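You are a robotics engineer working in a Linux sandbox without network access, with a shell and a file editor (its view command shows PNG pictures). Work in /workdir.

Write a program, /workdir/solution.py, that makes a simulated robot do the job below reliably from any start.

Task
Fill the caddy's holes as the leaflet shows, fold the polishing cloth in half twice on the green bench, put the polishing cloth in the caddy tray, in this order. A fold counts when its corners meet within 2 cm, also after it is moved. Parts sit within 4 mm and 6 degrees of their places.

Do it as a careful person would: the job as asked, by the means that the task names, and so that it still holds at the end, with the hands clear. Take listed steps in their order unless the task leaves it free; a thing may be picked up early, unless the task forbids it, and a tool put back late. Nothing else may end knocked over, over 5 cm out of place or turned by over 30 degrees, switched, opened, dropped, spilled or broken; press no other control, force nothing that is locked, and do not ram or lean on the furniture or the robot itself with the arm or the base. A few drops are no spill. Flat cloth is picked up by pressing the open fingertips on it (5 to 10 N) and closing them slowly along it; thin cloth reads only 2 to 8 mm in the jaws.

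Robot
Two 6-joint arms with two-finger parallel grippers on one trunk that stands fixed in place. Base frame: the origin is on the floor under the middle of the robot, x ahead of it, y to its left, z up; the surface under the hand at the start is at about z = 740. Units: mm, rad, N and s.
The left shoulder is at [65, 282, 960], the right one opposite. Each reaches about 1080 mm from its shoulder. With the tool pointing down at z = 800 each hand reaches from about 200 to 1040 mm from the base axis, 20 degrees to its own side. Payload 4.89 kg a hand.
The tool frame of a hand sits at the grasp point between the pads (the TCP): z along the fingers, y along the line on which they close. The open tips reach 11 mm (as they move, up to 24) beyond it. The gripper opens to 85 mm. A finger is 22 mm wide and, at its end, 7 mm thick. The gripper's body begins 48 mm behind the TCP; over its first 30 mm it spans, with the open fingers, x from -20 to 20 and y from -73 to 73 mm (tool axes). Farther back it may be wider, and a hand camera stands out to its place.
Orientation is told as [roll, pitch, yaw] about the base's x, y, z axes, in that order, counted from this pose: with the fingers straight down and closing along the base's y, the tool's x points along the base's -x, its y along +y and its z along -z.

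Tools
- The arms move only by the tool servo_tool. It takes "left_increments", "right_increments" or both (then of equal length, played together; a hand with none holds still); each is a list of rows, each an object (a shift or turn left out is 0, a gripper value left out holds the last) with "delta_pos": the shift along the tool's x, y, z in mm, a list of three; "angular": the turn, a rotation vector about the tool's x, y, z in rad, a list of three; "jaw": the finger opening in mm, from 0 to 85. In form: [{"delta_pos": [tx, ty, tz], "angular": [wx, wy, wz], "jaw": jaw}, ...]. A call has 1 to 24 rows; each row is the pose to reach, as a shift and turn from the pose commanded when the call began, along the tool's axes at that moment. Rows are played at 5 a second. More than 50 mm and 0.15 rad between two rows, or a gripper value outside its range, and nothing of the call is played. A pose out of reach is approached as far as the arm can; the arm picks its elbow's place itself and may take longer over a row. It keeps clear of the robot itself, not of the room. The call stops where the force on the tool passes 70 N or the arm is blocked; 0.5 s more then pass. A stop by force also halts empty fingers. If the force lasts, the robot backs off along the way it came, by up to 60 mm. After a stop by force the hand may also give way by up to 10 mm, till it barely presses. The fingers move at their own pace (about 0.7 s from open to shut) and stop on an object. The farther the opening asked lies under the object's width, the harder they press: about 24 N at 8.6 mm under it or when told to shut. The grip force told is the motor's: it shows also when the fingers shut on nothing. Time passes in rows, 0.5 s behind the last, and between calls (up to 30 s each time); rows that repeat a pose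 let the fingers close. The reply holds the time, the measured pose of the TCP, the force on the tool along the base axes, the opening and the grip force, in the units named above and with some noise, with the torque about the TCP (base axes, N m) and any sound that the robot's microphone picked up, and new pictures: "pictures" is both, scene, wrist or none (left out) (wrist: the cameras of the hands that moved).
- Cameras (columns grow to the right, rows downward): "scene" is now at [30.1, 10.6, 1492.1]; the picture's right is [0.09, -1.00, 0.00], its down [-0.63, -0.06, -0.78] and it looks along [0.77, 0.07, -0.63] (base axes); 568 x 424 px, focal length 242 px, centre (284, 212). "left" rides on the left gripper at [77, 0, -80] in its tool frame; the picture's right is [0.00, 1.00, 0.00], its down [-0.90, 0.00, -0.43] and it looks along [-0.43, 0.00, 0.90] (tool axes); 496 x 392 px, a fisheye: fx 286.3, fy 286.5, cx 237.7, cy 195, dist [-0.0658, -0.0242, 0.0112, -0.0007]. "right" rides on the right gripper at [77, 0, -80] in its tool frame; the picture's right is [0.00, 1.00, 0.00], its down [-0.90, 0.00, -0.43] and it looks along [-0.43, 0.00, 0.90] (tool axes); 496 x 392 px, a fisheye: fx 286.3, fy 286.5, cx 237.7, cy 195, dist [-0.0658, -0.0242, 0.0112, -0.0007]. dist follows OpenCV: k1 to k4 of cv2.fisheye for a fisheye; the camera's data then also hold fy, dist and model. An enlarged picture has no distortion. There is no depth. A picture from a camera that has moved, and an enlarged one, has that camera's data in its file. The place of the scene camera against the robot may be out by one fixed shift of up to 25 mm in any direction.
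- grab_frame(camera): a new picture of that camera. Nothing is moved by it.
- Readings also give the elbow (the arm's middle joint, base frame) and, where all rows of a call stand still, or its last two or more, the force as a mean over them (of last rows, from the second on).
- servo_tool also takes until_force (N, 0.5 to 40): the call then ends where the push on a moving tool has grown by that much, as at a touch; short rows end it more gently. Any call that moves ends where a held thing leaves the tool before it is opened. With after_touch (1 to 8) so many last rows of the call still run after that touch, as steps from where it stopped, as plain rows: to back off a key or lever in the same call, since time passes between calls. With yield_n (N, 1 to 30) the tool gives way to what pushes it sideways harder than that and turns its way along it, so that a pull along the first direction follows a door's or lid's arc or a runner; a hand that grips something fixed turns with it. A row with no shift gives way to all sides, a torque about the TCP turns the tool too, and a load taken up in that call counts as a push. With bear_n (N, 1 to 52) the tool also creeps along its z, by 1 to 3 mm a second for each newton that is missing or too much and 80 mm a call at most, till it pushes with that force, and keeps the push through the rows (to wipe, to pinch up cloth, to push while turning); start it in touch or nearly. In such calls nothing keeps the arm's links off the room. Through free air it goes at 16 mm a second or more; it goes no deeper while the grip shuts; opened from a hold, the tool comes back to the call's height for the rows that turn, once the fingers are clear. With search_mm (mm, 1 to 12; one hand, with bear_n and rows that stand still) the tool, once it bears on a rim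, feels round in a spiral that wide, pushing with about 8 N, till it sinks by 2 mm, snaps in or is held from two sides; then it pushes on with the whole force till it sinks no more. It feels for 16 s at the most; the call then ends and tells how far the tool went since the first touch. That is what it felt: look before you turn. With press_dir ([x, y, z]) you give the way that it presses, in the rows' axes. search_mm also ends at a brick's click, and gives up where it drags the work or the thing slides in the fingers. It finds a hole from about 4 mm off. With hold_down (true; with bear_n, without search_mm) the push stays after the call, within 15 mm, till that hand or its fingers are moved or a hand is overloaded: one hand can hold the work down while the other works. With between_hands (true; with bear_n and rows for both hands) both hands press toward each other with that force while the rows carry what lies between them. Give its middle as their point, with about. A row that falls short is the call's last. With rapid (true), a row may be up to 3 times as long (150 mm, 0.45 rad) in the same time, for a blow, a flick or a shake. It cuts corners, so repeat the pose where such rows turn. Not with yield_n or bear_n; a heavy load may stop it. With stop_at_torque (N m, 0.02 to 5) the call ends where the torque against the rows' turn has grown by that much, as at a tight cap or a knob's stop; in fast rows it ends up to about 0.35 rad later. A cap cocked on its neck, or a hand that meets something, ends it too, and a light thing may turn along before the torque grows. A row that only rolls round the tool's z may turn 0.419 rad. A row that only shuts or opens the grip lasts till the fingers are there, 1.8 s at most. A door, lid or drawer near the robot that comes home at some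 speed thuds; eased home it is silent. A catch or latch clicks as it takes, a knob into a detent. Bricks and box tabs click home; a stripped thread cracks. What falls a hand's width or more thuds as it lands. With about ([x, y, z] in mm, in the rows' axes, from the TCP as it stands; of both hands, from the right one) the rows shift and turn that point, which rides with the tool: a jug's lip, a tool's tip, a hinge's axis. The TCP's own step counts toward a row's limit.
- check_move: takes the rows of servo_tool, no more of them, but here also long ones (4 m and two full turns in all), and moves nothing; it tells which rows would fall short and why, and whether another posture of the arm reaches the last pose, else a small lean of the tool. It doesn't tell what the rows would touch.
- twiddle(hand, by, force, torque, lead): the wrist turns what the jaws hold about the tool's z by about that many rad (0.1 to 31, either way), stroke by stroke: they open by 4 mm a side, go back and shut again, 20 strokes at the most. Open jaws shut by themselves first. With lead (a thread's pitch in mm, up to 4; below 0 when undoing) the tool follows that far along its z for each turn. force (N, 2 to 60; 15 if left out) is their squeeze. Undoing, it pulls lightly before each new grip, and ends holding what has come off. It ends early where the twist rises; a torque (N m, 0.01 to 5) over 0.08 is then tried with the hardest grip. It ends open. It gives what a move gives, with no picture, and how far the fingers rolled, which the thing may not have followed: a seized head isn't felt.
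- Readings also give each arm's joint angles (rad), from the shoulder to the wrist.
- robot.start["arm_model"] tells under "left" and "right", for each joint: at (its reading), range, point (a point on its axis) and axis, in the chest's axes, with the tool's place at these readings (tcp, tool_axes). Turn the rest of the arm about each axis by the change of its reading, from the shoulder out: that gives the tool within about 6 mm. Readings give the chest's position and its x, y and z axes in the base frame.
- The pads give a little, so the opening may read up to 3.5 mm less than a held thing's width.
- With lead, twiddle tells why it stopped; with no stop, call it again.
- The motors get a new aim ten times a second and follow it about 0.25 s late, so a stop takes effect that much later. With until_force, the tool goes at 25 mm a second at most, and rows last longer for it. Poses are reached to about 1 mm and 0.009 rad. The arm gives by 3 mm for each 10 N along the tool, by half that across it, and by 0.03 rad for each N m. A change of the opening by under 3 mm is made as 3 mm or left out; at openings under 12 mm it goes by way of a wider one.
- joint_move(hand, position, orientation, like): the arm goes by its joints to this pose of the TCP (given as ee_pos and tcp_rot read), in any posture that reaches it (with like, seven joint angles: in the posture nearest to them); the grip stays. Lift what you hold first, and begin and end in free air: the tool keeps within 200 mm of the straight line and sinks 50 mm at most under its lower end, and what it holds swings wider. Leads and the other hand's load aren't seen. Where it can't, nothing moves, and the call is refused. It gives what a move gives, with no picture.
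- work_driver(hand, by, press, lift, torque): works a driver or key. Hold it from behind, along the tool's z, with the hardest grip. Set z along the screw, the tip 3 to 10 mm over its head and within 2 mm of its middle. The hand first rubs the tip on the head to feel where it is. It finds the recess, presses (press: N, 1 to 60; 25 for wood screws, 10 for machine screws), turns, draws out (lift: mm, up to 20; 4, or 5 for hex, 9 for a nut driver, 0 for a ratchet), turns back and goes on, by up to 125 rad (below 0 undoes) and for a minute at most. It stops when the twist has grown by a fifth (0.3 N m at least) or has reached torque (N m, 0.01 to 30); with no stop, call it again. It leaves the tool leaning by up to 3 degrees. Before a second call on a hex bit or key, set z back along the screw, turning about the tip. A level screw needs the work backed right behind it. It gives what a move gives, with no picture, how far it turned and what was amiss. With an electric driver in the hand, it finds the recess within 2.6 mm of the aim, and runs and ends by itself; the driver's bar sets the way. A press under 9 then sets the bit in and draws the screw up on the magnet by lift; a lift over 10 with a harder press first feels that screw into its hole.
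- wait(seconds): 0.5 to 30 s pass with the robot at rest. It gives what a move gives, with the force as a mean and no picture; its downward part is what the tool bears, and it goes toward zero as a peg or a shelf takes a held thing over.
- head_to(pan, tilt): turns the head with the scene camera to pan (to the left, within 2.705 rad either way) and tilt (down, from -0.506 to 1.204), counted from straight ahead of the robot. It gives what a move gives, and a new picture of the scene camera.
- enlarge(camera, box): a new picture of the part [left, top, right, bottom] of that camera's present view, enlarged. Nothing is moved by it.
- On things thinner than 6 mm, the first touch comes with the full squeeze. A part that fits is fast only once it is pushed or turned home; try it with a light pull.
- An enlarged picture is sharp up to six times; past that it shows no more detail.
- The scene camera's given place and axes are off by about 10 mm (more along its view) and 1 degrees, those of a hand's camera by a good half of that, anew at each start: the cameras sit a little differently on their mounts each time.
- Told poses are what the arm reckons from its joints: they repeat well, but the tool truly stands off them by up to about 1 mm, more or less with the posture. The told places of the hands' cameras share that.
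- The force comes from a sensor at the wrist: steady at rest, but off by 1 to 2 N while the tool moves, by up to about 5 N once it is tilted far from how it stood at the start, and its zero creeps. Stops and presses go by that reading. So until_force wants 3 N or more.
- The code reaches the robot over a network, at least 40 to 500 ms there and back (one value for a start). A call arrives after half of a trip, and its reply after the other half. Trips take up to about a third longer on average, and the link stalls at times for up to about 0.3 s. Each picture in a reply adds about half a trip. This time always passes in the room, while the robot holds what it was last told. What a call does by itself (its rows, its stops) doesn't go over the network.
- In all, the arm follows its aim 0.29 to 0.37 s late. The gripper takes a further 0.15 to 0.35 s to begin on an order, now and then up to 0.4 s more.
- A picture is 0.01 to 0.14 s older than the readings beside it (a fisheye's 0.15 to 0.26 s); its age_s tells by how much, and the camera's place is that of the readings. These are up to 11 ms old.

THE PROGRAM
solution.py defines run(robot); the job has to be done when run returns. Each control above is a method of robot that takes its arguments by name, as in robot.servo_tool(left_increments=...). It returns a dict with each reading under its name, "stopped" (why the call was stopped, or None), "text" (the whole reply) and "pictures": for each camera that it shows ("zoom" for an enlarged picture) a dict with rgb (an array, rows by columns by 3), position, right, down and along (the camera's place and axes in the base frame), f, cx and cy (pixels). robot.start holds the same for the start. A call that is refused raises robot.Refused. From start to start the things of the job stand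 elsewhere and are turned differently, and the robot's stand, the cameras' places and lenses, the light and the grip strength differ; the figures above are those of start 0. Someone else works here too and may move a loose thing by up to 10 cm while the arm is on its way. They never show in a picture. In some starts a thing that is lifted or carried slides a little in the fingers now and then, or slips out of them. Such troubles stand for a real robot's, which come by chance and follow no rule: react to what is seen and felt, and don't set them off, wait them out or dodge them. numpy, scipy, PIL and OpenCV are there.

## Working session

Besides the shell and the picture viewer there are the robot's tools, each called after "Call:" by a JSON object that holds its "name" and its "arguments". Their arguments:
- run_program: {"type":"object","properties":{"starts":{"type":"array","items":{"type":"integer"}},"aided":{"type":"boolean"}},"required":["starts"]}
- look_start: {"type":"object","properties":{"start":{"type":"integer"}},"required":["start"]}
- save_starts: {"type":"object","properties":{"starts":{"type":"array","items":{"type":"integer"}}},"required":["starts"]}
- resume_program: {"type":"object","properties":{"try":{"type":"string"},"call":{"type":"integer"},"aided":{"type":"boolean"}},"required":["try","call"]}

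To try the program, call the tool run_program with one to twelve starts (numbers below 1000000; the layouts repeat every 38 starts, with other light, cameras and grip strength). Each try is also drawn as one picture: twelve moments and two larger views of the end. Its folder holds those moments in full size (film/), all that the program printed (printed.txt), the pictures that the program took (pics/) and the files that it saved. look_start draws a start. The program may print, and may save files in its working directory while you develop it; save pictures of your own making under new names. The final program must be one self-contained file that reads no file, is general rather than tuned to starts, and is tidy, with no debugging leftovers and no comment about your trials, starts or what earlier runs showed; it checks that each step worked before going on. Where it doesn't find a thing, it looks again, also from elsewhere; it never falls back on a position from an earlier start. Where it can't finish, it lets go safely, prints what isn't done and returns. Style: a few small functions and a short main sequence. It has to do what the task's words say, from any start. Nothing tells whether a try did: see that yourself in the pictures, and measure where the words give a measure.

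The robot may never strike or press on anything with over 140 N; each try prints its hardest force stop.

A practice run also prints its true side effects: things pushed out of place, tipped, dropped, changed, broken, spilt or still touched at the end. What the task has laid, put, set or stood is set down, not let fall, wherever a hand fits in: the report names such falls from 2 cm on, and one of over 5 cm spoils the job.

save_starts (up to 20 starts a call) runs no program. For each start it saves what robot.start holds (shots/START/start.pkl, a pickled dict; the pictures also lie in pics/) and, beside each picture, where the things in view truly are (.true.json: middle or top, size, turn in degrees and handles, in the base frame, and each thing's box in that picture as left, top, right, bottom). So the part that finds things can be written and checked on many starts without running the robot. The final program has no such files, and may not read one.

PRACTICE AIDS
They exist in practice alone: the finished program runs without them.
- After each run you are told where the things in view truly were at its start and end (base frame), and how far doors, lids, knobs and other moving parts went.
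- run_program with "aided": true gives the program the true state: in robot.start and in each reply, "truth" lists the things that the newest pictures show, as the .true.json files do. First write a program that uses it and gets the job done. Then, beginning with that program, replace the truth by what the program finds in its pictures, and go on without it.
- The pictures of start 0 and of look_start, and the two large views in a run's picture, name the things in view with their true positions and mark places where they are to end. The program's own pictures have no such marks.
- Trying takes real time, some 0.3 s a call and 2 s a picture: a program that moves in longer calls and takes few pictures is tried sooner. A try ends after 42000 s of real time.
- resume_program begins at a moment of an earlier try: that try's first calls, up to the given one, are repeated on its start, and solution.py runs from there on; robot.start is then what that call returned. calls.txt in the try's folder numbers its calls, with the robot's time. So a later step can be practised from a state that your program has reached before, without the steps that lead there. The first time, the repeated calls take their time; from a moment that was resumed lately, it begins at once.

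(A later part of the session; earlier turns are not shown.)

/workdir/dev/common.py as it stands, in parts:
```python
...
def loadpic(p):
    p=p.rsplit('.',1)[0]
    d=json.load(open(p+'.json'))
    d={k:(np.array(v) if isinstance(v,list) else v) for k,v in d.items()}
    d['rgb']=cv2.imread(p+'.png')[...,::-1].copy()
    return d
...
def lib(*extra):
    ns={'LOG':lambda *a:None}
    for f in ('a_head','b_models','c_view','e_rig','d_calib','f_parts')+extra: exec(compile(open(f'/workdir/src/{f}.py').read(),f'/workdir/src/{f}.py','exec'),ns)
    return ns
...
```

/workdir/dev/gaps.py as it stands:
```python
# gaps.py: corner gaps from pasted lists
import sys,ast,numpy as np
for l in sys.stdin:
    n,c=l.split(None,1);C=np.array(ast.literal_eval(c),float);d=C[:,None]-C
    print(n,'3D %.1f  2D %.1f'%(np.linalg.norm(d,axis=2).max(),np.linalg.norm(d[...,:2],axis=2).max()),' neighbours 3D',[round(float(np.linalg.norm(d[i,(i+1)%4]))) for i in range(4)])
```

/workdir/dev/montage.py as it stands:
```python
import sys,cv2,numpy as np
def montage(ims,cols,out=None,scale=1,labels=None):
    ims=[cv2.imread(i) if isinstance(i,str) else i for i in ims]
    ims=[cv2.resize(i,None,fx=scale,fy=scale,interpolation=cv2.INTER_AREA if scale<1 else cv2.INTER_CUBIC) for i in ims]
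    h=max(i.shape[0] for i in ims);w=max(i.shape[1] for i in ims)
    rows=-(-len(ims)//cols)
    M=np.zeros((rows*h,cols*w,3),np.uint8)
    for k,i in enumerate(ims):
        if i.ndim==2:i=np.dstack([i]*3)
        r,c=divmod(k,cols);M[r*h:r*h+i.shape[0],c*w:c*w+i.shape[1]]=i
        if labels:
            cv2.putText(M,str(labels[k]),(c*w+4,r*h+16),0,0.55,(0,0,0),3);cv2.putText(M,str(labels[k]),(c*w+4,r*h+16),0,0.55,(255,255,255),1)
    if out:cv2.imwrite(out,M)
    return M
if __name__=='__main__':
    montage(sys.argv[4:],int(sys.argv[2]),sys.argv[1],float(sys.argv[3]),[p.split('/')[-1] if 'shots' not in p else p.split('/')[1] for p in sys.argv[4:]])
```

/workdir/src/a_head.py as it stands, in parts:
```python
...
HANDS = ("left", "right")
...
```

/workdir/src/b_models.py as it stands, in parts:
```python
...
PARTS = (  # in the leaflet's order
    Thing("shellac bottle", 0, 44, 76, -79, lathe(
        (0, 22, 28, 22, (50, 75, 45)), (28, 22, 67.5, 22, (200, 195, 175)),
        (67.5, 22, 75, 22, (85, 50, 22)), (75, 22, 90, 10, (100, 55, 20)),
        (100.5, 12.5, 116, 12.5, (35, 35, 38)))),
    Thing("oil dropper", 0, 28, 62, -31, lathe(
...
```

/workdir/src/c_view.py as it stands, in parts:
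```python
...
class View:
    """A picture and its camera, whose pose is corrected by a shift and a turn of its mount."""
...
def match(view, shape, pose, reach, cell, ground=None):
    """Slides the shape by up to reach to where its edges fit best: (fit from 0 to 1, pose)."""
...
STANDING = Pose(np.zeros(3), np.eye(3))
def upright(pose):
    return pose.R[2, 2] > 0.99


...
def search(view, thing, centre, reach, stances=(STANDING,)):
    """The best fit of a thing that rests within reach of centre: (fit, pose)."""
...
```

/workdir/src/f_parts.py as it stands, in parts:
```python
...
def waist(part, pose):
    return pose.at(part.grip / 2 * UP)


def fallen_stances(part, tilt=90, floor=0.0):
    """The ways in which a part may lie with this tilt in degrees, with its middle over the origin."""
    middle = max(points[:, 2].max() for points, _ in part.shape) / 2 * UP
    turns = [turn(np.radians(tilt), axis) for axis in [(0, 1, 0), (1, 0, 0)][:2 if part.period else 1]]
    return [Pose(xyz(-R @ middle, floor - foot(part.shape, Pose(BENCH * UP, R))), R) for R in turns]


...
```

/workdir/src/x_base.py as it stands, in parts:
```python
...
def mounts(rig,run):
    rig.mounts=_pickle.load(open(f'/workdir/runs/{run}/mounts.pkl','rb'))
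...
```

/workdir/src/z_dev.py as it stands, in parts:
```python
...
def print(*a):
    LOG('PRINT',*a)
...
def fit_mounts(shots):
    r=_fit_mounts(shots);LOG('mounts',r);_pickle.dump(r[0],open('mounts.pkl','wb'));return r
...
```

Call:
{"name": "run_program", "arguments": {"starts": [163,164,165,166,167,168,169,170,171,172], "aided": false}}

```text
start 163: the program ran to its end; ended at 2717 s after 962 calls; force stops 0; side effects: none; picture: runs/125_start163/film.png
truly, at the start (base frame, mm): polishing caddy middle [796.0, -263.0, 754.0], turned 82.0 degrees; shellac bottle middle [790.0, 194.0, 798.0], turned -120.0 degrees; oil dropper middle [685.0, -47.0, 791.0], turned -140.0 degrees; beeswax jar middle [877.0, -41.0, 767.0], turned -114.0 degrees; cork block middle [902.0, 344.0, 762.0], turned 93.0 degrees; polishing cloth middle [653.0, 227.0, 757.0], its own corners [[639.0, 335.0, 741.0], [710.0, 241.0, 743.0], [632.0, 116.0, 741.0], [662.0, 146.0, 762.0]], 20% lying open; green bench top [878.0, -20.0, 740.0], turned -90.0 degrees; caddy tray top [835.0, -268.0, 746.0], turned 82.0 degrees
truly, at the end (base frame, mm): polishing caddy middle [796.0, -264.0, 754.0], turned 83.0 degrees; shellac bottle middle [680.0, -328.0, 804.0], turned -158.0 degrees; oil dropper middle [684.0, -281.0, 797.0], turned -87.0 degrees; beeswax jar middle [691.0, -226.0, 773.0], turned -92.0 degrees; cork block middle [700.0, -168.0, 768.0], turned -98.0 degrees; polishing cloth middle [829.0, -264.0, 751.0], its own corners [[903.0, -208.0, 757.0], [910.0, -210.0, 760.0], [914.0, -209.0, 752.0], [900.0, -209.0, 747.0]], 26% lying open; green bench top [878.0, -20.0, 740.0], turned -90.0 degrees; caddy tray top [835.0, -269.0, 746.0],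 turned 83.0 degrees
Trying again: a corner of the cloth has been stubbed
Trying again: the cloth's edge does not lie flat

start 164: the program ran to its end; ended at 712 s after 278 calls; force stops 0; side effects: none; picture: runs/125_start164/film.png
truly, at the start (base frame, mm): polishing caddy middle [785.0, -68.0, 754.0], turned 95.0 degrees; shellac bottle middle [989.0, 117.0, 798.0], turned 68.0 degrees; oil dropper middle [878.0, 110.0, 791.0], turned 128.0 degrees; beeswax jar middle [865.0, 245.0, 767.0], turned 105.0 degrees; cork block middle [863.0, 433.0, 762.0], turned 144.0 degrees; polishing cloth middle [726.0, 307.0, 762.0], its own corners [[700.0, 401.0, 741.0], [776.0, 313.0, 741.0], [674.0, 205.0, 741.0], [718.0, 225.0, 774.0]], 19% lying open; green bench top [928.0, 80.0, 740.0], turned -90.0 degrees; caddy tray top [824.0, -65.0, 746.0], turned 95.0 degrees
truly, at the end (base frame, mm): polishing caddy middle [785.0, -68.0, 754.0], turned 95.0 degrees; shellac bottle middle [685.0, -156.0, 804.0], turned 43.0 degrees; oil dropper middle [898.0, 164.0, 754.0], turned 147.0 degrees; beeswax jar middle [865.0, 245.0, 767.0], turned 105.0 degrees; cork block middle [863.0, 433.0, 762.0], turned 144.0 degrees; polishing cloth middle [726.0, 307.0, 762.0], its own corners [[700.0, 401.0, 741.0], [776.0, 313.0, 741.0], [674.0, 205.0, 741.0], [718.0, 225.0, 774.0]], 19% lying open; green bench top [928.0, 80.0, 740.0], turned -90.0 degrees; caddy tray top [824.0, -65.0, 746.0], turned 95.0 degrees
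Trying again: stopped in row 8 (left hand): the held thing left the tool; the commanded pose is now the measured one
Trying again: the oil dropper is not where it was
Trying again: the oil dropper is not where it was
Trying again: the oil dropper is not where it was
Trying again: the oil dropper is not where it was
Trying again: the oil dropper is not where it was
Trying again: the oil dropper is not where it was
Trying again: the oil dropper is not where it was
Trying again: the oil dropper is not where it was
Trying again: the oil dropper is not where it was
Trying again: the oil dropper is not where it was
Trying again: the oil dropper is not where it was
Trying again: the oil dropper is not where it was
Trying again: the oil dropper is not where it was
Trying again: the oil dropper is not where it was
Trying again: the oil dropper is not where it was
Trying again: the oil dropper is not where it was
Trying again: the oil dropper is not where it was
Trying again: the oil dropper is not where it was
Trying again: the oil dropper is not where it was
Trying again: the oil dropper is not where it was
Not done: filling the caddy, folding the cloth and putting it in the tray (the oil dropper is not in its hole)

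start 165: the program ran to its end; ended at 1118 s after 434 calls; force stops 0; side effects: none; picture: runs/125_start165/film.png
truly, at the start (base frame, mm): polishing caddy middle [748.0, -189.0, 754.0], turned 132.0 degrees; shellac bottle middle [877.0, 179.0, 798.0], turned 40.0 degrees; oil dropper middle [965.0, 218.0, 791.0], turned 133.0 degrees; beeswax jar middle [703.0, 410.0, 767.0], turned 91.0 degrees; cork block middle [895.0, 268.0, 762.0], turned -11.0 degrees; polishing cloth middle [619.0, 186.0, 755.0], its own corners [[584.0, 304.0, 741.0], [661.0, 225.0, 742.0], [622.0, 45.0, 741.0], [608.0, 105.0, 762.0]], 24% lying open; green bench top [878.0, -20.0, 740.0], turned -90.0 degrees; caddy tray top [777.0, -163.0, 746.0], turned 132.0 degrees
truly, at the end (base frame, mm): polishing caddy middle [748.0, -189.0, 754.0], turned 132.0 degrees; shellac bottle middle [720.0, -321.0, 804.0], turned -4.0 degrees; oil dropper middle [687.0, -284.0, 797.0], turned 84.0 degrees; beeswax jar middle [651.0, -242.0, 773.0], turned 43.0 degrees; cork block middle [610.0, -200.0, 768.0], turned -48.0 degrees; polishing cloth middle [774.0, -163.0, 749.0], its own corners [[784.0, -67.0, 750.0], [788.0, -66.0, 747.0], [781.0, -65.0, 747.0], [781.0, -66.0, 748.0]], 27% lying open; green bench top [878.0, -20.0, 740.0], turned -90.0 degrees; caddy tray top [777.0, -163.0, 746.0], turned 132.0 degrees

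start 166: the program ran to its end; ended at 750 s after 287 calls; force stops 0; side effects: none; picture: runs/125_start166/film.png
truly, at the start (base frame, mm): polishing caddy middle [823.0, -288.0, 754.0], turned -126.0 degrees; shellac bottle middle [844.0, 43.0, 798.0], turned -90.0 degrees; oil dropper middle [745.0, -7.0, 791.0], turned 153.0 degrees; beeswax jar middle [842.0, 176.0, 767.0], turned -139.0 degrees; cork block middle [944.0, 366.0, 762.0], turned -63.0 degrees; polishing cloth middle [717.0, 276.0, 757.0], its own corners [[722.0, 374.0, 741.0], [770.0, 291.0, 742.0], [653.0, 176.0, 741.0], [668.0, 196.0, 757.0]], 20% lying open; green bench top [928.0, 80.0, 740.0], turned -90.0 degrees; caddy tray top [791.0, -265.0, 746.0], turned -126.0 degrees
truly, at the end (base frame, mm): polishing caddy middle [825.0, -286.0, 754.0], turned -127.0 degrees; shellac bottle middle [960.0, -287.0, 804.0], turned -112.0 degrees; oil dropper middle [930.0, -326.0, 797.0], turned 177.0 degrees; beeswax jar middle [896.0, -370.0, 773.0], turned -161.0 degrees; cork block middle [861.0, -418.0, 768.0], turned -126.0 degrees; polishing cloth middle [788.0, -262.0, 749.0], its own corners [[781.0, -167.0, 753.0], [777.0, -166.0, 751.0], [778.0, -162.0, 751.0], [775.0, -169.0, 747.0]], 27% lying open; green bench top [928.0, 80.0, 740.0], turned -90.0 degrees; caddy tray top [793.0, -262.0, 746.0], turned -127.0 degrees
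Trying again: the cork block is not where it was

start 167: the program ran to its end; ended at 1032 s after 413 calls; force stops 0; side effects: none; picture: runs/125_start167/film.png
truly, at the start (base frame, mm): polishing caddy middle [806.0, -352.0, 754.0], turned 70.0 degrees; shellac bottle middle [911.0, 206.0, 798.0], turned -69.0 degrees; oil dropper middle [751.0, -8.0, 791.0], turned -144.0 degrees; beeswax jar middle [822.0, 262.0, 767.0], turned 44.0 degrees; cork block middle [835.0, 400.0, 762.0], turned -22.0 degrees; polishing cloth middle [645.0, 188.0, 758.0], its own corners [[625.0, 279.0, 741.0], [702.0, 223.0, 742.0], [613.0, 92.0, 741.0], [574.0, 132.0, 709.0]], 23% lying open; green bench top [928.0, -70.0, 740.0], turned -90.0 degrees; caddy tray top [843.0, -365.0, 746.0], turned 70.0 degrees
truly, at the end (base frame, mm): polishing caddy middle [805.0, -352.0, 754.0], turned 71.0 degrees; shellac bottle middle [678.0, -391.0, 804.0], turned -114.0 degrees; oil dropper middle [692.0, -346.0, 797.0], turned -99.0 degrees; beeswax jar middle [711.0, -294.0, 773.0], turned -20.0 degrees; cork block middle [730.0, -239.0, 768.0], turned 71.0 degrees; polishing cloth middle [839.0, -364.0, 749.0], its own corners [[923.0, -322.0, 755.0], [929.0, -325.0, 750.0], [931.0, -327.0, 750.0], [922.0, -323.0, 755.0]], 27% lying open; green bench top [928.0, -70.0, 740.0], turned -90.0 degrees; caddy tray top [842.0, -365.0, 746.0], turned 71.0 degrees

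start 168: the program ran to its end; ended at 726 s after 283 calls; force stops 0; side effects: none; picture: runs/125_start168/film.png
truly, at the start (base frame, mm): polishing caddy middle [789.0, -386.0, 754.0], turned -110.0 degrees; shellac bottle middle [847.0, -80.0, 798.0], turned -2.0 degrees; oil dropper middle [783.0, -180.0, 791.0], turned 67.0 degrees; beeswax jar middle [990.0, 134.0, 767.0], turned 23.0 degrees; cork block middle [843.0, 168.0, 762.0], turned 100.0 degrees; polishing cloth middle [741.0, 147.0, 758.0], its own corners [[694.0, 250.0, 741.0], [788.0, 184.0, 743.0], [724.0, 36.0, 751.0], [709.0, 40.0, 741.0]], 28% lying open; caddy tray top [752.0, -372.0, 746.0], turned -110.0 degrees
truly, at the end (base frame, mm): polishing caddy middle [789.0, -385.0, 754.0], turned -110.0 degrees; shellac bottle middle [918.0, -347.0, 804.0], turned -22.0 degrees; oil dropper middle [901.0, -392.0, 797.0], turned 108.0 degrees; beeswax jar middle [882.0, -444.0, 773.0], turned 19.0 degrees; cork block middle [861.0, -501.0, 768.0], turned 70.0 degrees; polishing cloth middle [748.0, -365.0, 748.0], its own corners [[707.0, -279.0, 747.0], [707.0, -279.0, 748.0], [703.0, -280.0, 752.0], [708.0, -286.0, 753.0]], 26% lying open; green bench top [928.0, -70.0, 740.0], turned -90.0 degrees; caddy tray top [752.0, -371.0, 746.0], turned -110.0 degrees

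start 169: the program ran to its end; ended at 772 s after 315 calls; force stops 0; side effects: none; picture: runs/125_start169/film.png
truly, at the start (base frame, mm): polishing caddy middle [784.0, -255.0, 754.0], turned 89.0 degrees; shellac bottle middle [850.0, -33.0, 798.0], turned -73.0 degrees; oil dropper middle [979.0, 49.0, 791.0], turned 31.0 degrees; beeswax jar middle [792.0, 148.0, 767.0], turned -33.0 degrees; cork block middle [908.0, 193.0, 762.0], turned -3.0 degrees; polishing cloth middle [689.0, 327.0, 761.0], its own corners [[635.0, 410.0, 741.0], [724.0, 376.0, 741.0], [654.0, 218.0, 741.0], [708.0, 222.0, 769.0]], 19% lying open; green bench top [928.0, 80.0, 740.0], turned -90.0 degrees; caddy tray top [822.0, -256.0, 746.0], turned 89.0 degrees
truly, at the end (base frame, mm): polishing caddy middle [783.0, -254.0, 754.0], turned 88.0 degrees; shellac bottle middle [674.0, -332.0, 804.0], turned -90.0 degrees; oil dropper middle [675.0, -284.0, 797.0], turned 73.0 degrees; beeswax jar middle [675.0, -227.0, 773.0], turned -65.0 degrees; cork block middle [676.0, -168.0, 768.0], turned -91.0 degrees; polishing cloth middle [824.0, -253.0, 749.0], its own corners [[892.0, -184.0, 750.0], [898.0, -188.0, 747.0], [896.0, -188.0, 747.0], [887.0, -194.0, 757.0]], 26% lying open; green bench top [928.0, 80.0, 740.0], turned -90.0 degrees; caddy tray top [822.0, -255.0, 746.0], turned 88.0 degrees

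start 170: the program ran to its end; ended at 728 s after 288 calls; force stops 0; side effects: none; picture: runs/125_start170/film.png
truly, at the start (base frame, mm): polishing caddy middle [825.0, -229.0, 754.0], turned -11.0 degrees; shellac bottle middle [635.0, -62.0, 798.0], turned -150.0 degrees; oil dropper middle [773.0, 85.0, 791.0], turned 130.0 degrees; beeswax jar middle [878.0, 44.0, 767.0], turned 39.0 degrees; cork block middle [876.0, 253.0, 762.0], turned -138.0 degrees; polishing cloth middle [649.0, 223.0, 760.0], its own corners [[610.0, 324.0, 741.0], [693.0, 234.0, 741.0], [606.0, 121.0, 741.0], [632.0, 142.0, 764.0]], 17% lying open; green bench top [878.0, 30.0, 740.0], turned -90.0 degrees; caddy tray top [817.0, -267.0, 746.0], turned -11.0 degrees
truly, at the end (base frame, mm): polishing caddy middle [825.0, -229.0, 754.0], turned -11.0 degrees; shellac bottle middle [767.0, -109.0, 804.0], turned -144.0 degrees; oil dropper middle [821.0, -14.0, 754.0], turned 40.0 degrees; beeswax jar middle [878.0, 44.0, 767.0], turned 39.0 degrees; cork block middle [876.0, 253.0, 762.0], turned -138.0 degrees; polishing cloth middle [649.0, 223.0, 760.0], its own corners [[610.0, 324.0, 741.0], [693.0, 234.0, 741.0], [606.0, 121.0, 741.0], [632.0, 142.0, 764.0]], 17% lying open; green bench top [878.0, 30.0, 740.0], turned -90.0 degrees; caddy tray top [817.0, -268.0, 746.0], turned -11.0 degrees
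Trying again: stopped in row 3 (left hand): the held thing left the tool; the commanded pose is now the measured one
Trying again: stopped in row 5 (right hand): the held thing left the tool; the commanded pose is now the measured one
Trying again: the oil dropper is not where it was
Trying again: the oil dropper is not where it was
Trying again: the oil dropper is not where it was
Trying again: the oil dropper is not where it was
Trying again: the oil dropper is not where it was
Trying again: the oil dropper is not where it was
Trying again: the oil dropper is not where it was
Trying again: the oil dropper is not where it was
Trying again: the oil dropper is not where it was
Trying again: the oil dropper is not where it was
Trying again: the oil dropper is not where it was
Trying again: the oil dropper is not where it was
Trying again: the oil dropper is not where it was
Trying again: the oil dropper is not where it was
Trying again: the oil dropper is not where it was
Trying again: the oil dropper is not where it was
Trying again: the oil dropper is not where it was
Trying again: the oil dropper is not where it was
Trying again: the oil dropper is not where it was
Trying again: the oil dropper is not where it was
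Not done: filling the caddy, folding the cloth and putting it in the tray (the oil dropper is not in its hole)

start 171: the program ran to its end; ended at 705 s after 284 calls; force stops 0; side effects: none; picture: runs/125_start171/film.png
truly, at the start (base frame, mm): polishing caddy middle [856.0, -468.0, 754.0], turned 163.0 degrees; shellac bottle middle [897.0, 289.0, 798.0], turned -90.0 degrees; oil dropper middle [708.0, -181.0, 791.0], turned 84.0 degrees; beeswax jar middle [823.0, -176.0, 767.0], turned -60.0 degrees; cork block middle [853.0, 126.0, 762.0], turned 152.0 degrees; polishing cloth middle [678.0, 44.0, 760.0], its own corners [[641.0, 136.0, 741.0], [720.0, 71.0, 741.0], [660.0, -72.0, 741.0], [735.0, -23.0, 758.0]], 18% lying open; green bench top [928.0, -120.0, 740.0], turned -90.0 degrees; caddy tray top [867.0, -431.0, 746.0], turned 163.0 degrees
truly, at the end (base frame, mm): polishing caddy middle [856.0, -468.0, 754.0], turned 163.0 degrees; shellac bottle middle [899.0, -595.0, 804.0], turned -137.0 degrees; oil dropper middle [854.0, -581.0, 797.0], turned 51.0 degrees; beeswax jar middle [801.0, -563.0, 773.0], turned -92.0 degrees; cork block middle [744.0, -548.0, 768.0], turned 163.0 degrees; polishing cloth middle [870.0, -428.0, 749.0], its own corners [[822.0, -343.0, 748.0], [819.0, -342.0, 750.0], [817.0, -347.0, 754.0], [823.0, -351.0, 753.0]], 27% lying open; green bench top [928.0, -120.0, 740.0], turned -90.0 degrees; caddy tray top [867.0, -431.0, 746.0], turned 163.0 degrees

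start 172: the program ran to its end; ended at 3210 s after 1249 calls; force stops 0; side effects: none; picture: runs/125_start172/film.png
truly, at the start (base frame, mm): polishing caddy middle [799.0, -206.0, 754.0], turned 52.0 degrees; shellac bottle middle [908.0, 217.0, 798.0], turned -162.0 degrees; oil dropper middle [1005.0, 275.0, 791.0], turned 15.0 degrees; beeswax jar middle [920.0, 126.0, 767.0], turned -31.0 degrees; cork block middle [813.0, 424.0, 762.0], turned 0.0 degrees; polishing cloth middle [670.0, 174.0, 755.0], its own corners [[632.0, 269.0, 741.0], [715.0, 208.0, 742.0], [642.0, 58.0, 741.0], [657.0, 91.0, 755.0]], 22% lying open; green bench top [928.0, -20.0, 740.0], turned -90.0 degrees; caddy tray top [830.0, -230.0, 746.0], turned 52.0 degrees
truly, at the end (base frame, mm): polishing caddy middle [800.0, -206.0, 754.0], turned 52.0 degrees; shellac bottle middle [667.0, -201.0, 804.0], turned 160.0 degrees; oil dropper middle [696.0, -163.0, 797.0], turned -114.0 degrees; beeswax jar middle [728.0, -121.0, 773.0], turned -9.0 degrees; cork block middle [767.0, -74.0, 768.0], turned 52.0 degrees; polishing cloth middle [834.0, -234.0, 750.0], its own corners [[739.0, -238.0, 748.0], [748.0, -257.0, 757.0], [736.0, -233.0, 747.0], [735.0, -242.0, 747.0]], 27% lying open; green bench top [928.0, -20.0, 740.0], turned -90.0 degrees; caddy tray top [830.0, -230.0, 746.0], turned 52.0 degrees
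Trying again: the cloth does not lie neatly folded
Trying again: the cloth is out of reach
Trying again: a corner of the cloth has been stubbed
Trying again: a corner of the cloth is not where it should be
Trying again: the cloth is out of reach
Trying again: a corner of the cloth has been stubbed
Trying again: the cloth's edge does not lie flat
```

```bash
cd /workdir; python3 dev/gaps.py <<'E'
163 [[903.0, -208.0, 757.0], [910.0, -210.0, 760.0], [914.0, -209.0, 752.0], [900.0, -209.0, 747.0]]
165 [[784.0, -67.0, 750.0], [788.0, -66.0, 747.0], [781.0, -65.0, 747.0], [781.0, -66.0, 748.0]]
166 [[781.0, -167.0, 753.0], [777.0, -166.0, 751.0], [778.0, -162.0, 751.0], [775.0, -169.0, 747.0]]
167 [[923.0, -322.0, 755.0], [929.0, -325.0, 750.0], [931.0, -327.0, 750.0], [922.0, -323.0, 755.0]]
168 [[707.0, -279.0, 747.0], [707.0, -279.0, 748.0], [703.0, -280.0, 752.0], [708.0, -286.0, 753.0]]
169 [[892.0, -184.0, 750.0], [898.0, -188.0, 747.0], [896.0, -188.0, 747.0], [887.0, -194.0, 757.0]]
171 [[822.0, -343.0, 748.0], [819.0, -342.0, 750.0], [817.0, -347.0, 754.0], [823.0, -351.0, 753.0]]
172 [[739.0, -238.0, 748.0], [748.0, -257.0, 757.0], [736.0, -233.0, 747.0], [735.0, -242.0, 747.0]]
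E
ls runs/125_start164 runs/125_start164/pics | head -80; sed -n 1,120p runs/125_start164/calls.txt | cut -c1-150; cat dev/common.py
```

```text
163 3D 16.4  2D 14.0  neighbours 3D [8, 9, 15, 10]
165 3D 7.1  2D 7.1  neighbours 3D [5, 7, 1, 4]
166 3D 8.7  2D 7.6  neighbours 3D [5, 4, 9, 9]
167 3D 11.0  2D 9.8  neighbours 3D [8, 3, 11, 1]
168 3D 9.3  2D 7.8  neighbours 3D [1, 6, 8, 9]
169 3D 16.0  2D 12.5  neighbours 3D [8, 2, 15, 13]
171 3D 10.3  2D 9.8  neighbours 3D [4, 7, 7, 9]
172 3D 28.6  2D 26.8  neighbours 3D [23, 29, 9, 6]
runs/125_start164:
calls.txt
film
film.png
pics
printed.txt
solution.py

runs/125_start164/pics:
000_left.json
000_left.png
000_right.json
000_right.png
000_scene.json
000_scene.png
002_left.json
002_left.png
002_right.json
002_right.png
005_left.json
005_left.png
005_right.json
005_right.png
008_left.json
008_left.png
008_right.json
008_right.png
011_left.json
011_left.png
011_right.json
011_right.png
014_left.json
014_left.png
014_right.json
014_right.png
017_left.json
017_left.png
017_right.json
017_right.png
020_left.json
020_left.png
022_left.json
022_left.png
025_left.json
025_left.png
030_left.json
030_left.png
042_left.json
042_left.png
042_right.json
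042_right.png
045_left.json
045_left.png
047_left.json
047_left.png
050_left.json
050_left.png
061_left.json
061_left.png
061_right.json
061_right.png
064_left.json
064_left.png
072_left.json
072_left.png
072_right.json
072_right.png
074_left.json
074_left.png
082_left.json
082_left.png
082_right.json
082_right.png
091_left.json
091_left.png
091_right.json
091_right.png
094_left.json
094_left.png
100_left.json
1 2.3 s servo_tool
2 3.5 s servo_tool
3 7.1 s servo_tool
4 8.3 s servo_tool
5 12.3 s servo_tool
6 13.5 s servo_tool
7 17.4 s servo_tool
8 18.6 s servo_tool
9 22.7 s servo_tool
10 23.9 s servo_tool
11 30.4 s servo_tool
12 31.6 s servo_tool
13 49.8 s servo_tool
14 51.0 s servo_tool
15 53.3 s servo_tool
16 54.5 s servo_tool
17 58.4 s servo_tool
18 59.6 s servo_tool
19 62.1 s servo_tool
20 64.4 s servo_tool
21 68.2 s servo_tool
22 69.4 s servo_tool
23 71.8 s servo_tool
24 74.0 s servo_tool
25 78.6 s servo_tool
26 82.4 s servo_tool
27 85.0 s servo_tool
28 86.8 s servo_tool
29 91.0 s servo_tool
30 93.1 s servo_tool
31 97.5 s servo_tool
32 98.8 s servo_tool
33 100.8 s servo_tool
34 102.1 s servo_tool
35 105.9 s servo_tool
36 107.2 s servo_tool
37 108.6 s servo_tool
38 111.8 s servo_tool
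39 114.6 s servo_tool
40 116.6 s servo_tool
41 117.8 s servo_tool
42 119.2 s servo_tool
43 120.4 s servo_tool
44 124.0 s servo_tool
45 126.2 s servo_tool
46 130.3 s servo_tool
47 131.5 s servo_tool
48 133.2 s servo_tool
49 134.4 s servo_tool
50 135.8 s servo_tool
51 137.0 s servo_tool
52 140.6 s servo_tool
53 142.7 s servo_tool
54 147.0 s servo_tool
55 148.2 s servo_tool
56 149.8 s servo_tool
57 151.0 s servo_tool
58 152.5 s servo_tool
59 153.7 s servo_tool
60 157.3 s servo_tool
61 159.4 s servo_tool
62 164.2 s servo_tool
63 170.0 s servo_tool
64 171.2 s servo_tool
65 176.8 s servo_tool
66 179.5 s servo_tool
67 183.4 s servo_tool
68 185.6 s servo_tool
69 189.8 s servo_tool
70 191.0 s servo_tool
71 192.6 s servo_tool
72 193.8 s servo_tool
73 195.2 s servo_tool
74 196.4 s servo_tool
75 199.4 s servo_tool
76 200.6 s servo_tool
77 204.8 s servo_tool
78 206.0 s servo_tool
79 207.6 s servo_tool
80 208.8 s servo_tool
81 210.2 s servo_tool
82 211.4 s servo_tool
83 214.1 s servo_tool
84 215.3 s servo_tool
85 220.1 s servo_tool
86 225.9 s servo_tool
87 227.1 s servo_tool
88 232.7 s servo_tool
89 235.3 s servo_tool
90 238.4 s servo_tool
91 239.6 s servo_tool
92 243.7 s servo_tool
93 244.9 s servo_tool
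94 246.5 s servo_tool
95 247.7 s servo_tool
96 249.2 s servo_tool
97 250.3 s servo_tool
98 253.9 s servo_tool
99 256.1 s servo_tool
100 260.5 s servo_tool
101 261.7 s servo_tool
102 263.3 s servo_tool
103 264.5 s servo_tool
104 265.9 s servo_tool
105 267.2 s servo_tool
106 270.8 s servo_tool
107 272.9 s servo_tool
108 277.7 s servo_tool
109 283.5 s servo_tool
110 284.8 s servo_tool
111 290.2 s servo_tool
112 292.8 s servo_tool
113 296.8 s servo_tool
114 298.9 s servo_tool
115 303.0 s servo_tool
116 304.2 s servo_tool
117 305.9 s servo_tool
118 307.1 s servo_tool
119 308.6 s servo_tool
120 309.8 s servo_tool
import json,pickle,sys,glob,os
import numpy as np,cv2
sys.path.insert(0,'/workdir/dev')
from montage import montage
np.set_printoptions(precision=2,suppress=True,linewidth=200)
def truth(s):
    T={}
    for c in ['scene','left','right']:
        for t in json.load(open(f'/workdir/shots/{s}/pics/000_{c}.true.json'))['things']: T[t['name']]=t
    return T
def start(s): return pickle.load(open(f'/workdir/shots/{s}/start.pkl','rb'))
def loadpic(p):
    p=p.rsplit('.',1)[0]
    d=json.load(open(p+'.json'))
    d={k:(np.array(v) if isinstance(v,list) else v) for k,v in d.items()}
    d['rgb']=cv2.imread(p+'.png')[...,::-1].copy()
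    return d
def project(pic,P):
    d=np.asarray(P,float)-pic['position']
    x,y,z=d@pic['right'],d@pic['down'],d@pic['along']
    if pic.get('model')=='fisheye':
        r=np.hypot(x,y)+1e-9;t=np.arctan2(r,z);k=pic['dist']
        s=t*(1+k[0]*t**2+k[1]*t**4+k[2]*t**6+k[3]*t**8)/r
    else: s=1/np.maximum(z,1e-6)
    return np.stack([pic['cx']+pic['f']*x*s,pic['cy']+pic.get('fy',pic['f'])*y*s],-1)
def ortho(pic,c,half,z,res=1):
    g=np.arange(half,-half,-res)
    X,Y=np.meshgrid(c[0]+g,c[1]+g,indexing='ij')
    uv=project(pic,np.stack([X,Y,np.full_like(X,z)],-1)).astype(np.float32)
    return cv2.remap(pic['rgb'],uv[...,0],uv[...,1],cv2.INTER_CUBIC)
import re
def picmap(run):
    "call number -> {camera: path}"
    run=run if run.startswith('/') else '/workdir/runs/'+run
    calls=[int(re.match(r'\s*#(\d+)',l)[1]) for l in open(run+'/log.txt') if l.startswith('  #') and ("'pictures'" in l or re.match(r'\s*#\d+ (enlar|grab_|head_)',l))]
    G={}
    for f in sorted(glob.glob(run+'/pics/*.png'),key=lambda f:int(os.path.basename(f).split('_')[0])):
        n,c=os.path.basename(f)[:-4].split('_',1)
        G.setdefault(int(n),{})[c]=f
    return dict(zip(calls,list(G.values())[-len(calls):]))
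def lib(*extra):
    ns={'LOG':lambda *a:None}
    for f in ('a_head','b_models','c_view','e_rig','d_calib','f_parts')+extra: exec(compile(open(f'/workdir/src/{f}.py').read(),f'/workdir/src/{f}.py','exec'),ns)
    return ns
def getview(ns,run,n,cam=None):
    m=picmap(run)[n];cam=cam or next(iter(m));M=pickle.load(open(f'/workdir/runs/{run}/mounts.pkl','rb'));h=cam
    if cam=='zoom':
        l=next(l for l in open(f'/workdir/runs/{run}/log.txt') if l.startswith(f'  #{n} '));h=re.search(r"'camera': '(\w+)'",l)[1]
    return ns['View'](loadpic(m[cam]),M.get(h,np.zeros(6)))
```

View /workdir/runs/125_start164/film.png

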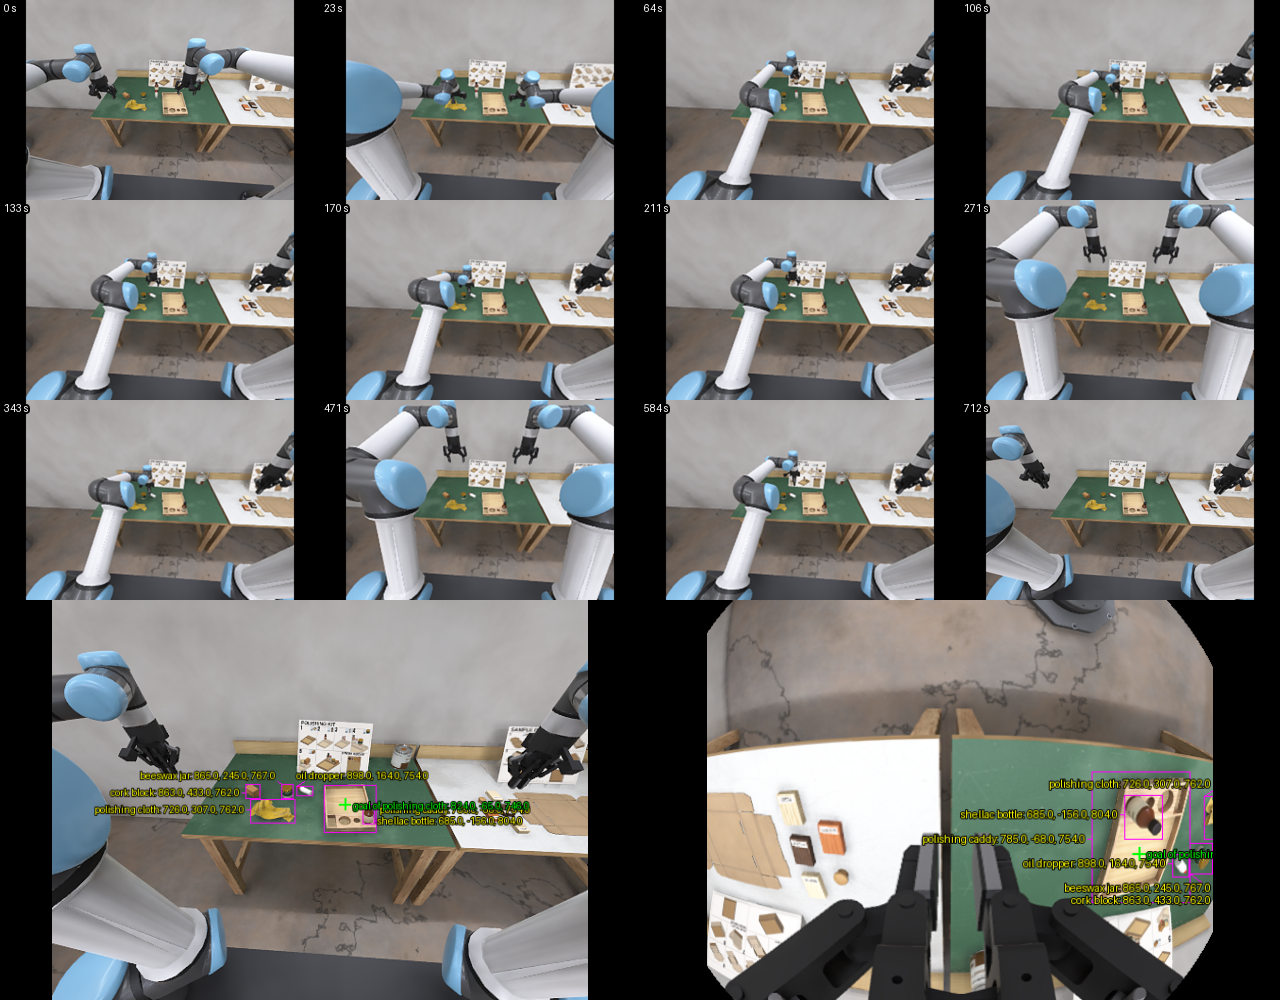

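```bash
cd /workdir; cat dev/montage.py | head -30; python3 - <<'E'
import cv2,numpy as np,glob
def m(run,names,out,cols=5):
    ims=[]
    for n in names:
        im=cv2.imread(f'runs/{run}/pics/{n}.png');im=cv2.resize(im,None,fx=.7,fy=.7);cv2.putText(im,n,(5,20),0,.6,(0,255,255),2);ims.append(im)
    while len(ims)%cols: ims.append(0*ims[0])
    cv2.imwrite(out,np.vstack([np.hstack(ims[i:i+cols]) for i in range(0,len(ims),cols)]))
L=sorted(f.split('/')[-1][:-4] for f in glob.glob('runs/125_start164/pics/*_left.png'))
print(L);m('125_start164',L[11:26],'view/a.png')
E
```

```text
import sys,cv2,numpy as np
def montage(ims,cols,out=None,scale=1,labels=None):
    ims=[cv2.imread(i) if isinstance(i,str) else i for i in ims]
    ims=[cv2.resize(i,None,fx=scale,fy=scale,interpolation=cv2.INTER_AREA if scale<1 else cv2.INTER_CUBIC) for i in ims]
    h=max(i.shape[0] for i in ims);w=max(i.shape[1] for i in ims)
    rows=-(-len(ims)//cols)
    M=np.zeros((rows*h,cols*w,3),np.uint8)
    for k,i in enumerate(ims):
        if i.ndim==2:i=np.dstack([i]*3)
        r,c=divmod(k,cols);M[r*h:r*h+i.shape[0],c*w:c*w+i.shape[1]]=i
        if labels:
            cv2.putText(M,str(labels[k]),(c*w+4,r*h+16),0,0.55,(0,0,0),3);cv2.putText(M,str(labels[k]),(c*w+4,r*h+16),0,0.55,(255,255,255),1)
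    if out:cv2.imwrite(out,M)
    return M
if __name__=='__main__':
    montage(sys.argv[4:],int(sys.argv[2]),sys.argv[1],float(sys.argv[3]),[p.split('/')[-1] if 'shots' not in p else p.split('/')[1] for p in sys.argv[4:]])
['000_left', '002_left', '005_left', '008_left', '011_left', '014_left', '017_left', '020_left', '022_left', '025_left', '030_left', '042_left', '045_left', '047_left', '050_left', '061_left', '064_left', '072_left', '074_left', '082_left', '091_left', '094_left', '100_left', '103_left', '110_left', '119_left', '121_left', '128_left', '130_left', '137_left', '145_left', '147_left', '154_left', '156_left', '163_left', '171_left', '174_left', '180_left', '182_left', '189_left', '197_left', '199_left', '206_left', '208_left', '214_left', '223_left', '225_left', '231_left', '233_left', '240_left', '248_left', '250_left', '256_left', '259_left', '265_left', '273_left', '275_left', '281_left', '283_left', '290_left', '297_left', '300_left', '306_left', '308_left', '314_left']
```

View /workdir/view/a.png

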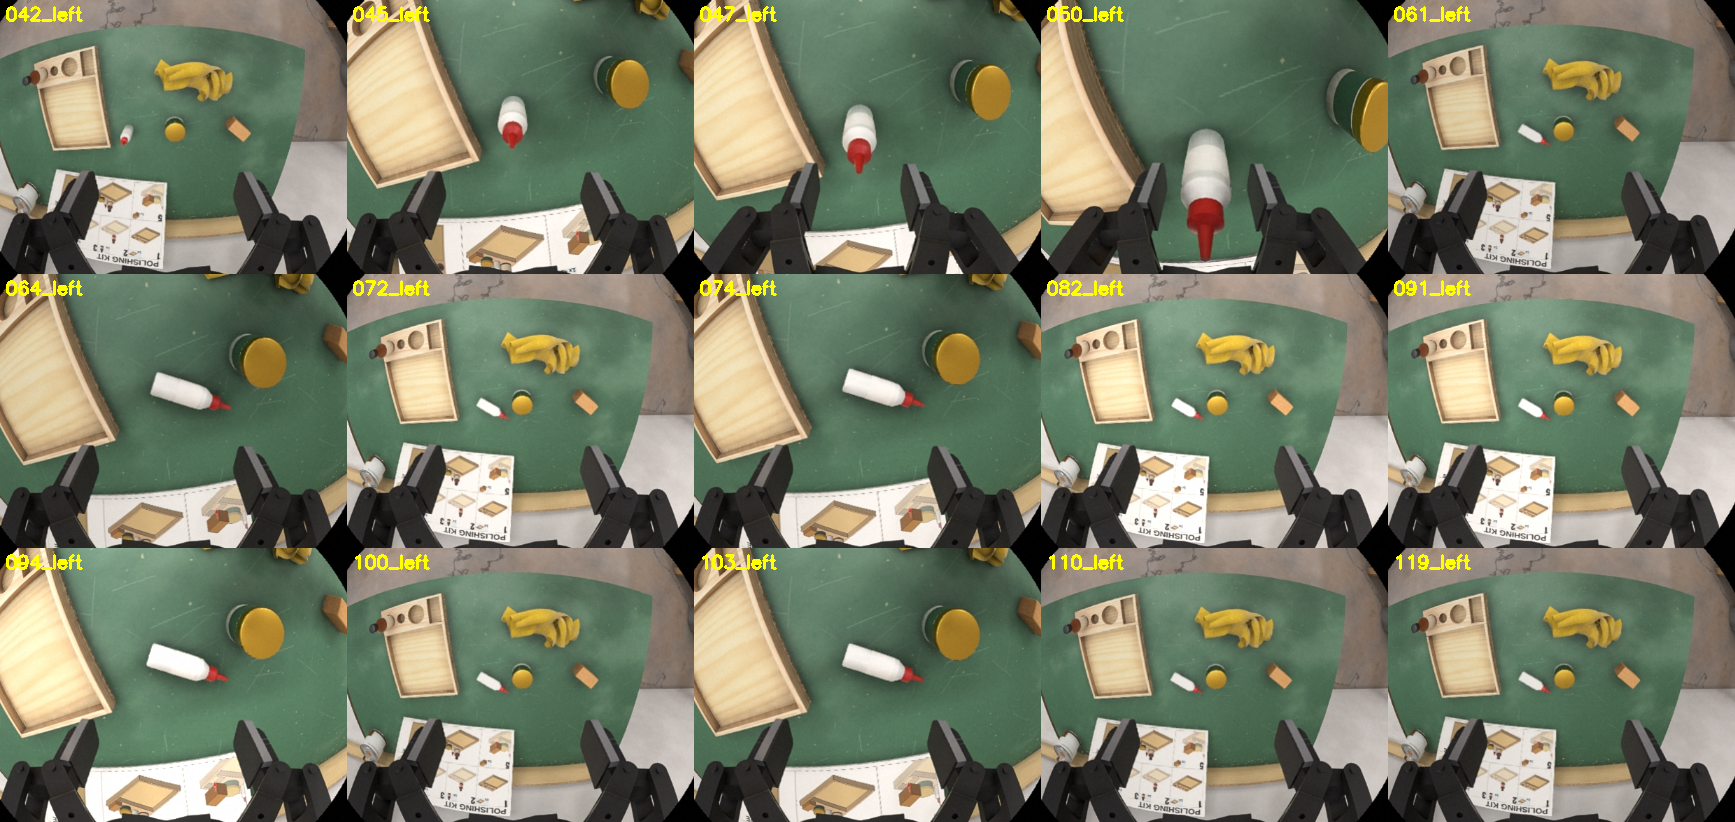

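```bash
cd /workdir/dev; cat > unaided.py <<'E'
from common import *
ns=lib('g_cloth');ns['CLOSE']=lambda *a:None;globals().update(ns)
def numbers(run): return sorted({int(os.path.basename(f).split('_')[0]) for f in glob.glob(f'/workdir/runs/{run}/pics/*.png')})
def mounts_of(run):
    f=f'/workdir/runs/{run}/mounts.pkl'
    if not os.path.exists(f):
        shots=[(h,loadpic(f'/workdir/runs/{run}/pics/{n:03d}_{h}.png')) for n in numbers(run)[1:6] for h in HANDS]
        pickle.dump(fit_mounts(shots)[0],open(f,'wb'))
    return pickle.load(open(f,'rb'))
def vw(run,n,h): return View(loadpic(f'/workdir/runs/{run}/pics/{n:03d}_{h}.png'),mounts_of(run)[h])
def pairs(run): return [n for n in numbers(run)[6:] if all(os.path.exists(f'/workdir/runs/{run}/pics/{n:03d}_{h}.png') for h in HANDS)]
E
cat > t1.py <<'E'
from unaided import *
import time
for run in ('125_start164','125_start170'):
    print(run,pairs(run))
    n=pairs(run)[6];V=[vw(run,n,h) for h in HANDS];part=PARTS[1]
    for st in ((STANDING,),fallen_stances(part)):
        for v in V:
            t=time.time();f,p=search(v,part,v.eye+(150,0,0),260,st)
            print(n,upright(st[0]),round(f,2),waist(part,p),[round(match(u,part.shape,p,4,1.5)[0],2) for u in V],round(time.time()-t,1))
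E
python3 t1.py
```

```text
125_start164 [17, 42, 61, 72, 82, 91, 100, 110, 119, 128, 137, 145, 154, 163, 171, 180, 189, 197, 206, 214, 223, 231, 240, 248, 256, 265, 273, 281, 290, 297, 306, 314]
100 True 0.46 [1056.85  522.53  771.  ] [0.45, -0.01] 0.2
100 True 0.43 [1113.61 -551.86  771.  ] [0.04, 0.43] 0.2
100 False 1.0 [887.17 147.77 754.  ] [1.0, 0.97] 4.0
100 False 0.48 [ 654.1  -156.46  754.  ] [0.42, 0.48] 3.9
125_start170 [17, 37, 62, 82, 92, 102, 111, 120, 129, 138, 147, 156, 164, 173, 182, 190, 199, 208, 216, 224, 233, 241, 250, 258, 266, 275, 283, 291, 299, 308, 316, 324]
111 True 0.67 [816.32  -8.66 771.  ] [0.66, 0.14] 0.2
111 True 0.46 [1099.48 -555.28  771.  ] [0.15, 0.46] 0.2
111 False 0.95 [807.39  -0.84 754.  ] [0.95, 0.95] 3.7
111 False 0.96 [807.31   0.44 754.  ] [0.94, 0.96] 3.7
```

```bash
cd /workdir; ls -l --time-style=full-iso runs/125_start*/film.png | awk '{print $7,$9}'; cd dev; cat > t2.py <<'E'
from unaided import *
run='125_start172';N=numbers(run);print(len(N),pairs(run));
fs=[f for n in N[-26:] for f in sorted(glob.glob(f'/workdir/runs/{run}/pics/{n:03d}_*.png'))]
print(len(fs))
montage(fs[-30:],6,'/workdir/view/a.png',.62,[os.path.basename(f)[:-4] for f in fs[-30:]])
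E
python3 t2.py
```

```text
00:00:00.000000000 runs/125_start163/film.png
00:00:00.000000000 runs/125_start164/film.png
00:00:00.000000000 runs/125_start165/film.png
00:00:00.000000000 runs/125_start166/film.png
00:00:00.000000000 runs/125_start167/film.png
00:00:00.000000000 runs/125_start168/film.png
00:00:00.000000000 runs/125_start169/film.png
00:00:00.000000000 runs/125_start170/film.png
00:00:00.000000000 runs/125_start171/film.png
00:00:00.000000000 runs/125_start172/film.png
240 [16, 41, 66, 89, 112, 114, 214, 221, 238, 241, 284, 286, 298, 305, 366, 497, 503, 508, 726, 733, 749, 751, 783, 862, 1006, 1012, 1017, 1141, 1147, 1164, 1172, 1212, 1218, 1234, 1236, 1277, 1279, 1290, 1319, 1323]
36
```

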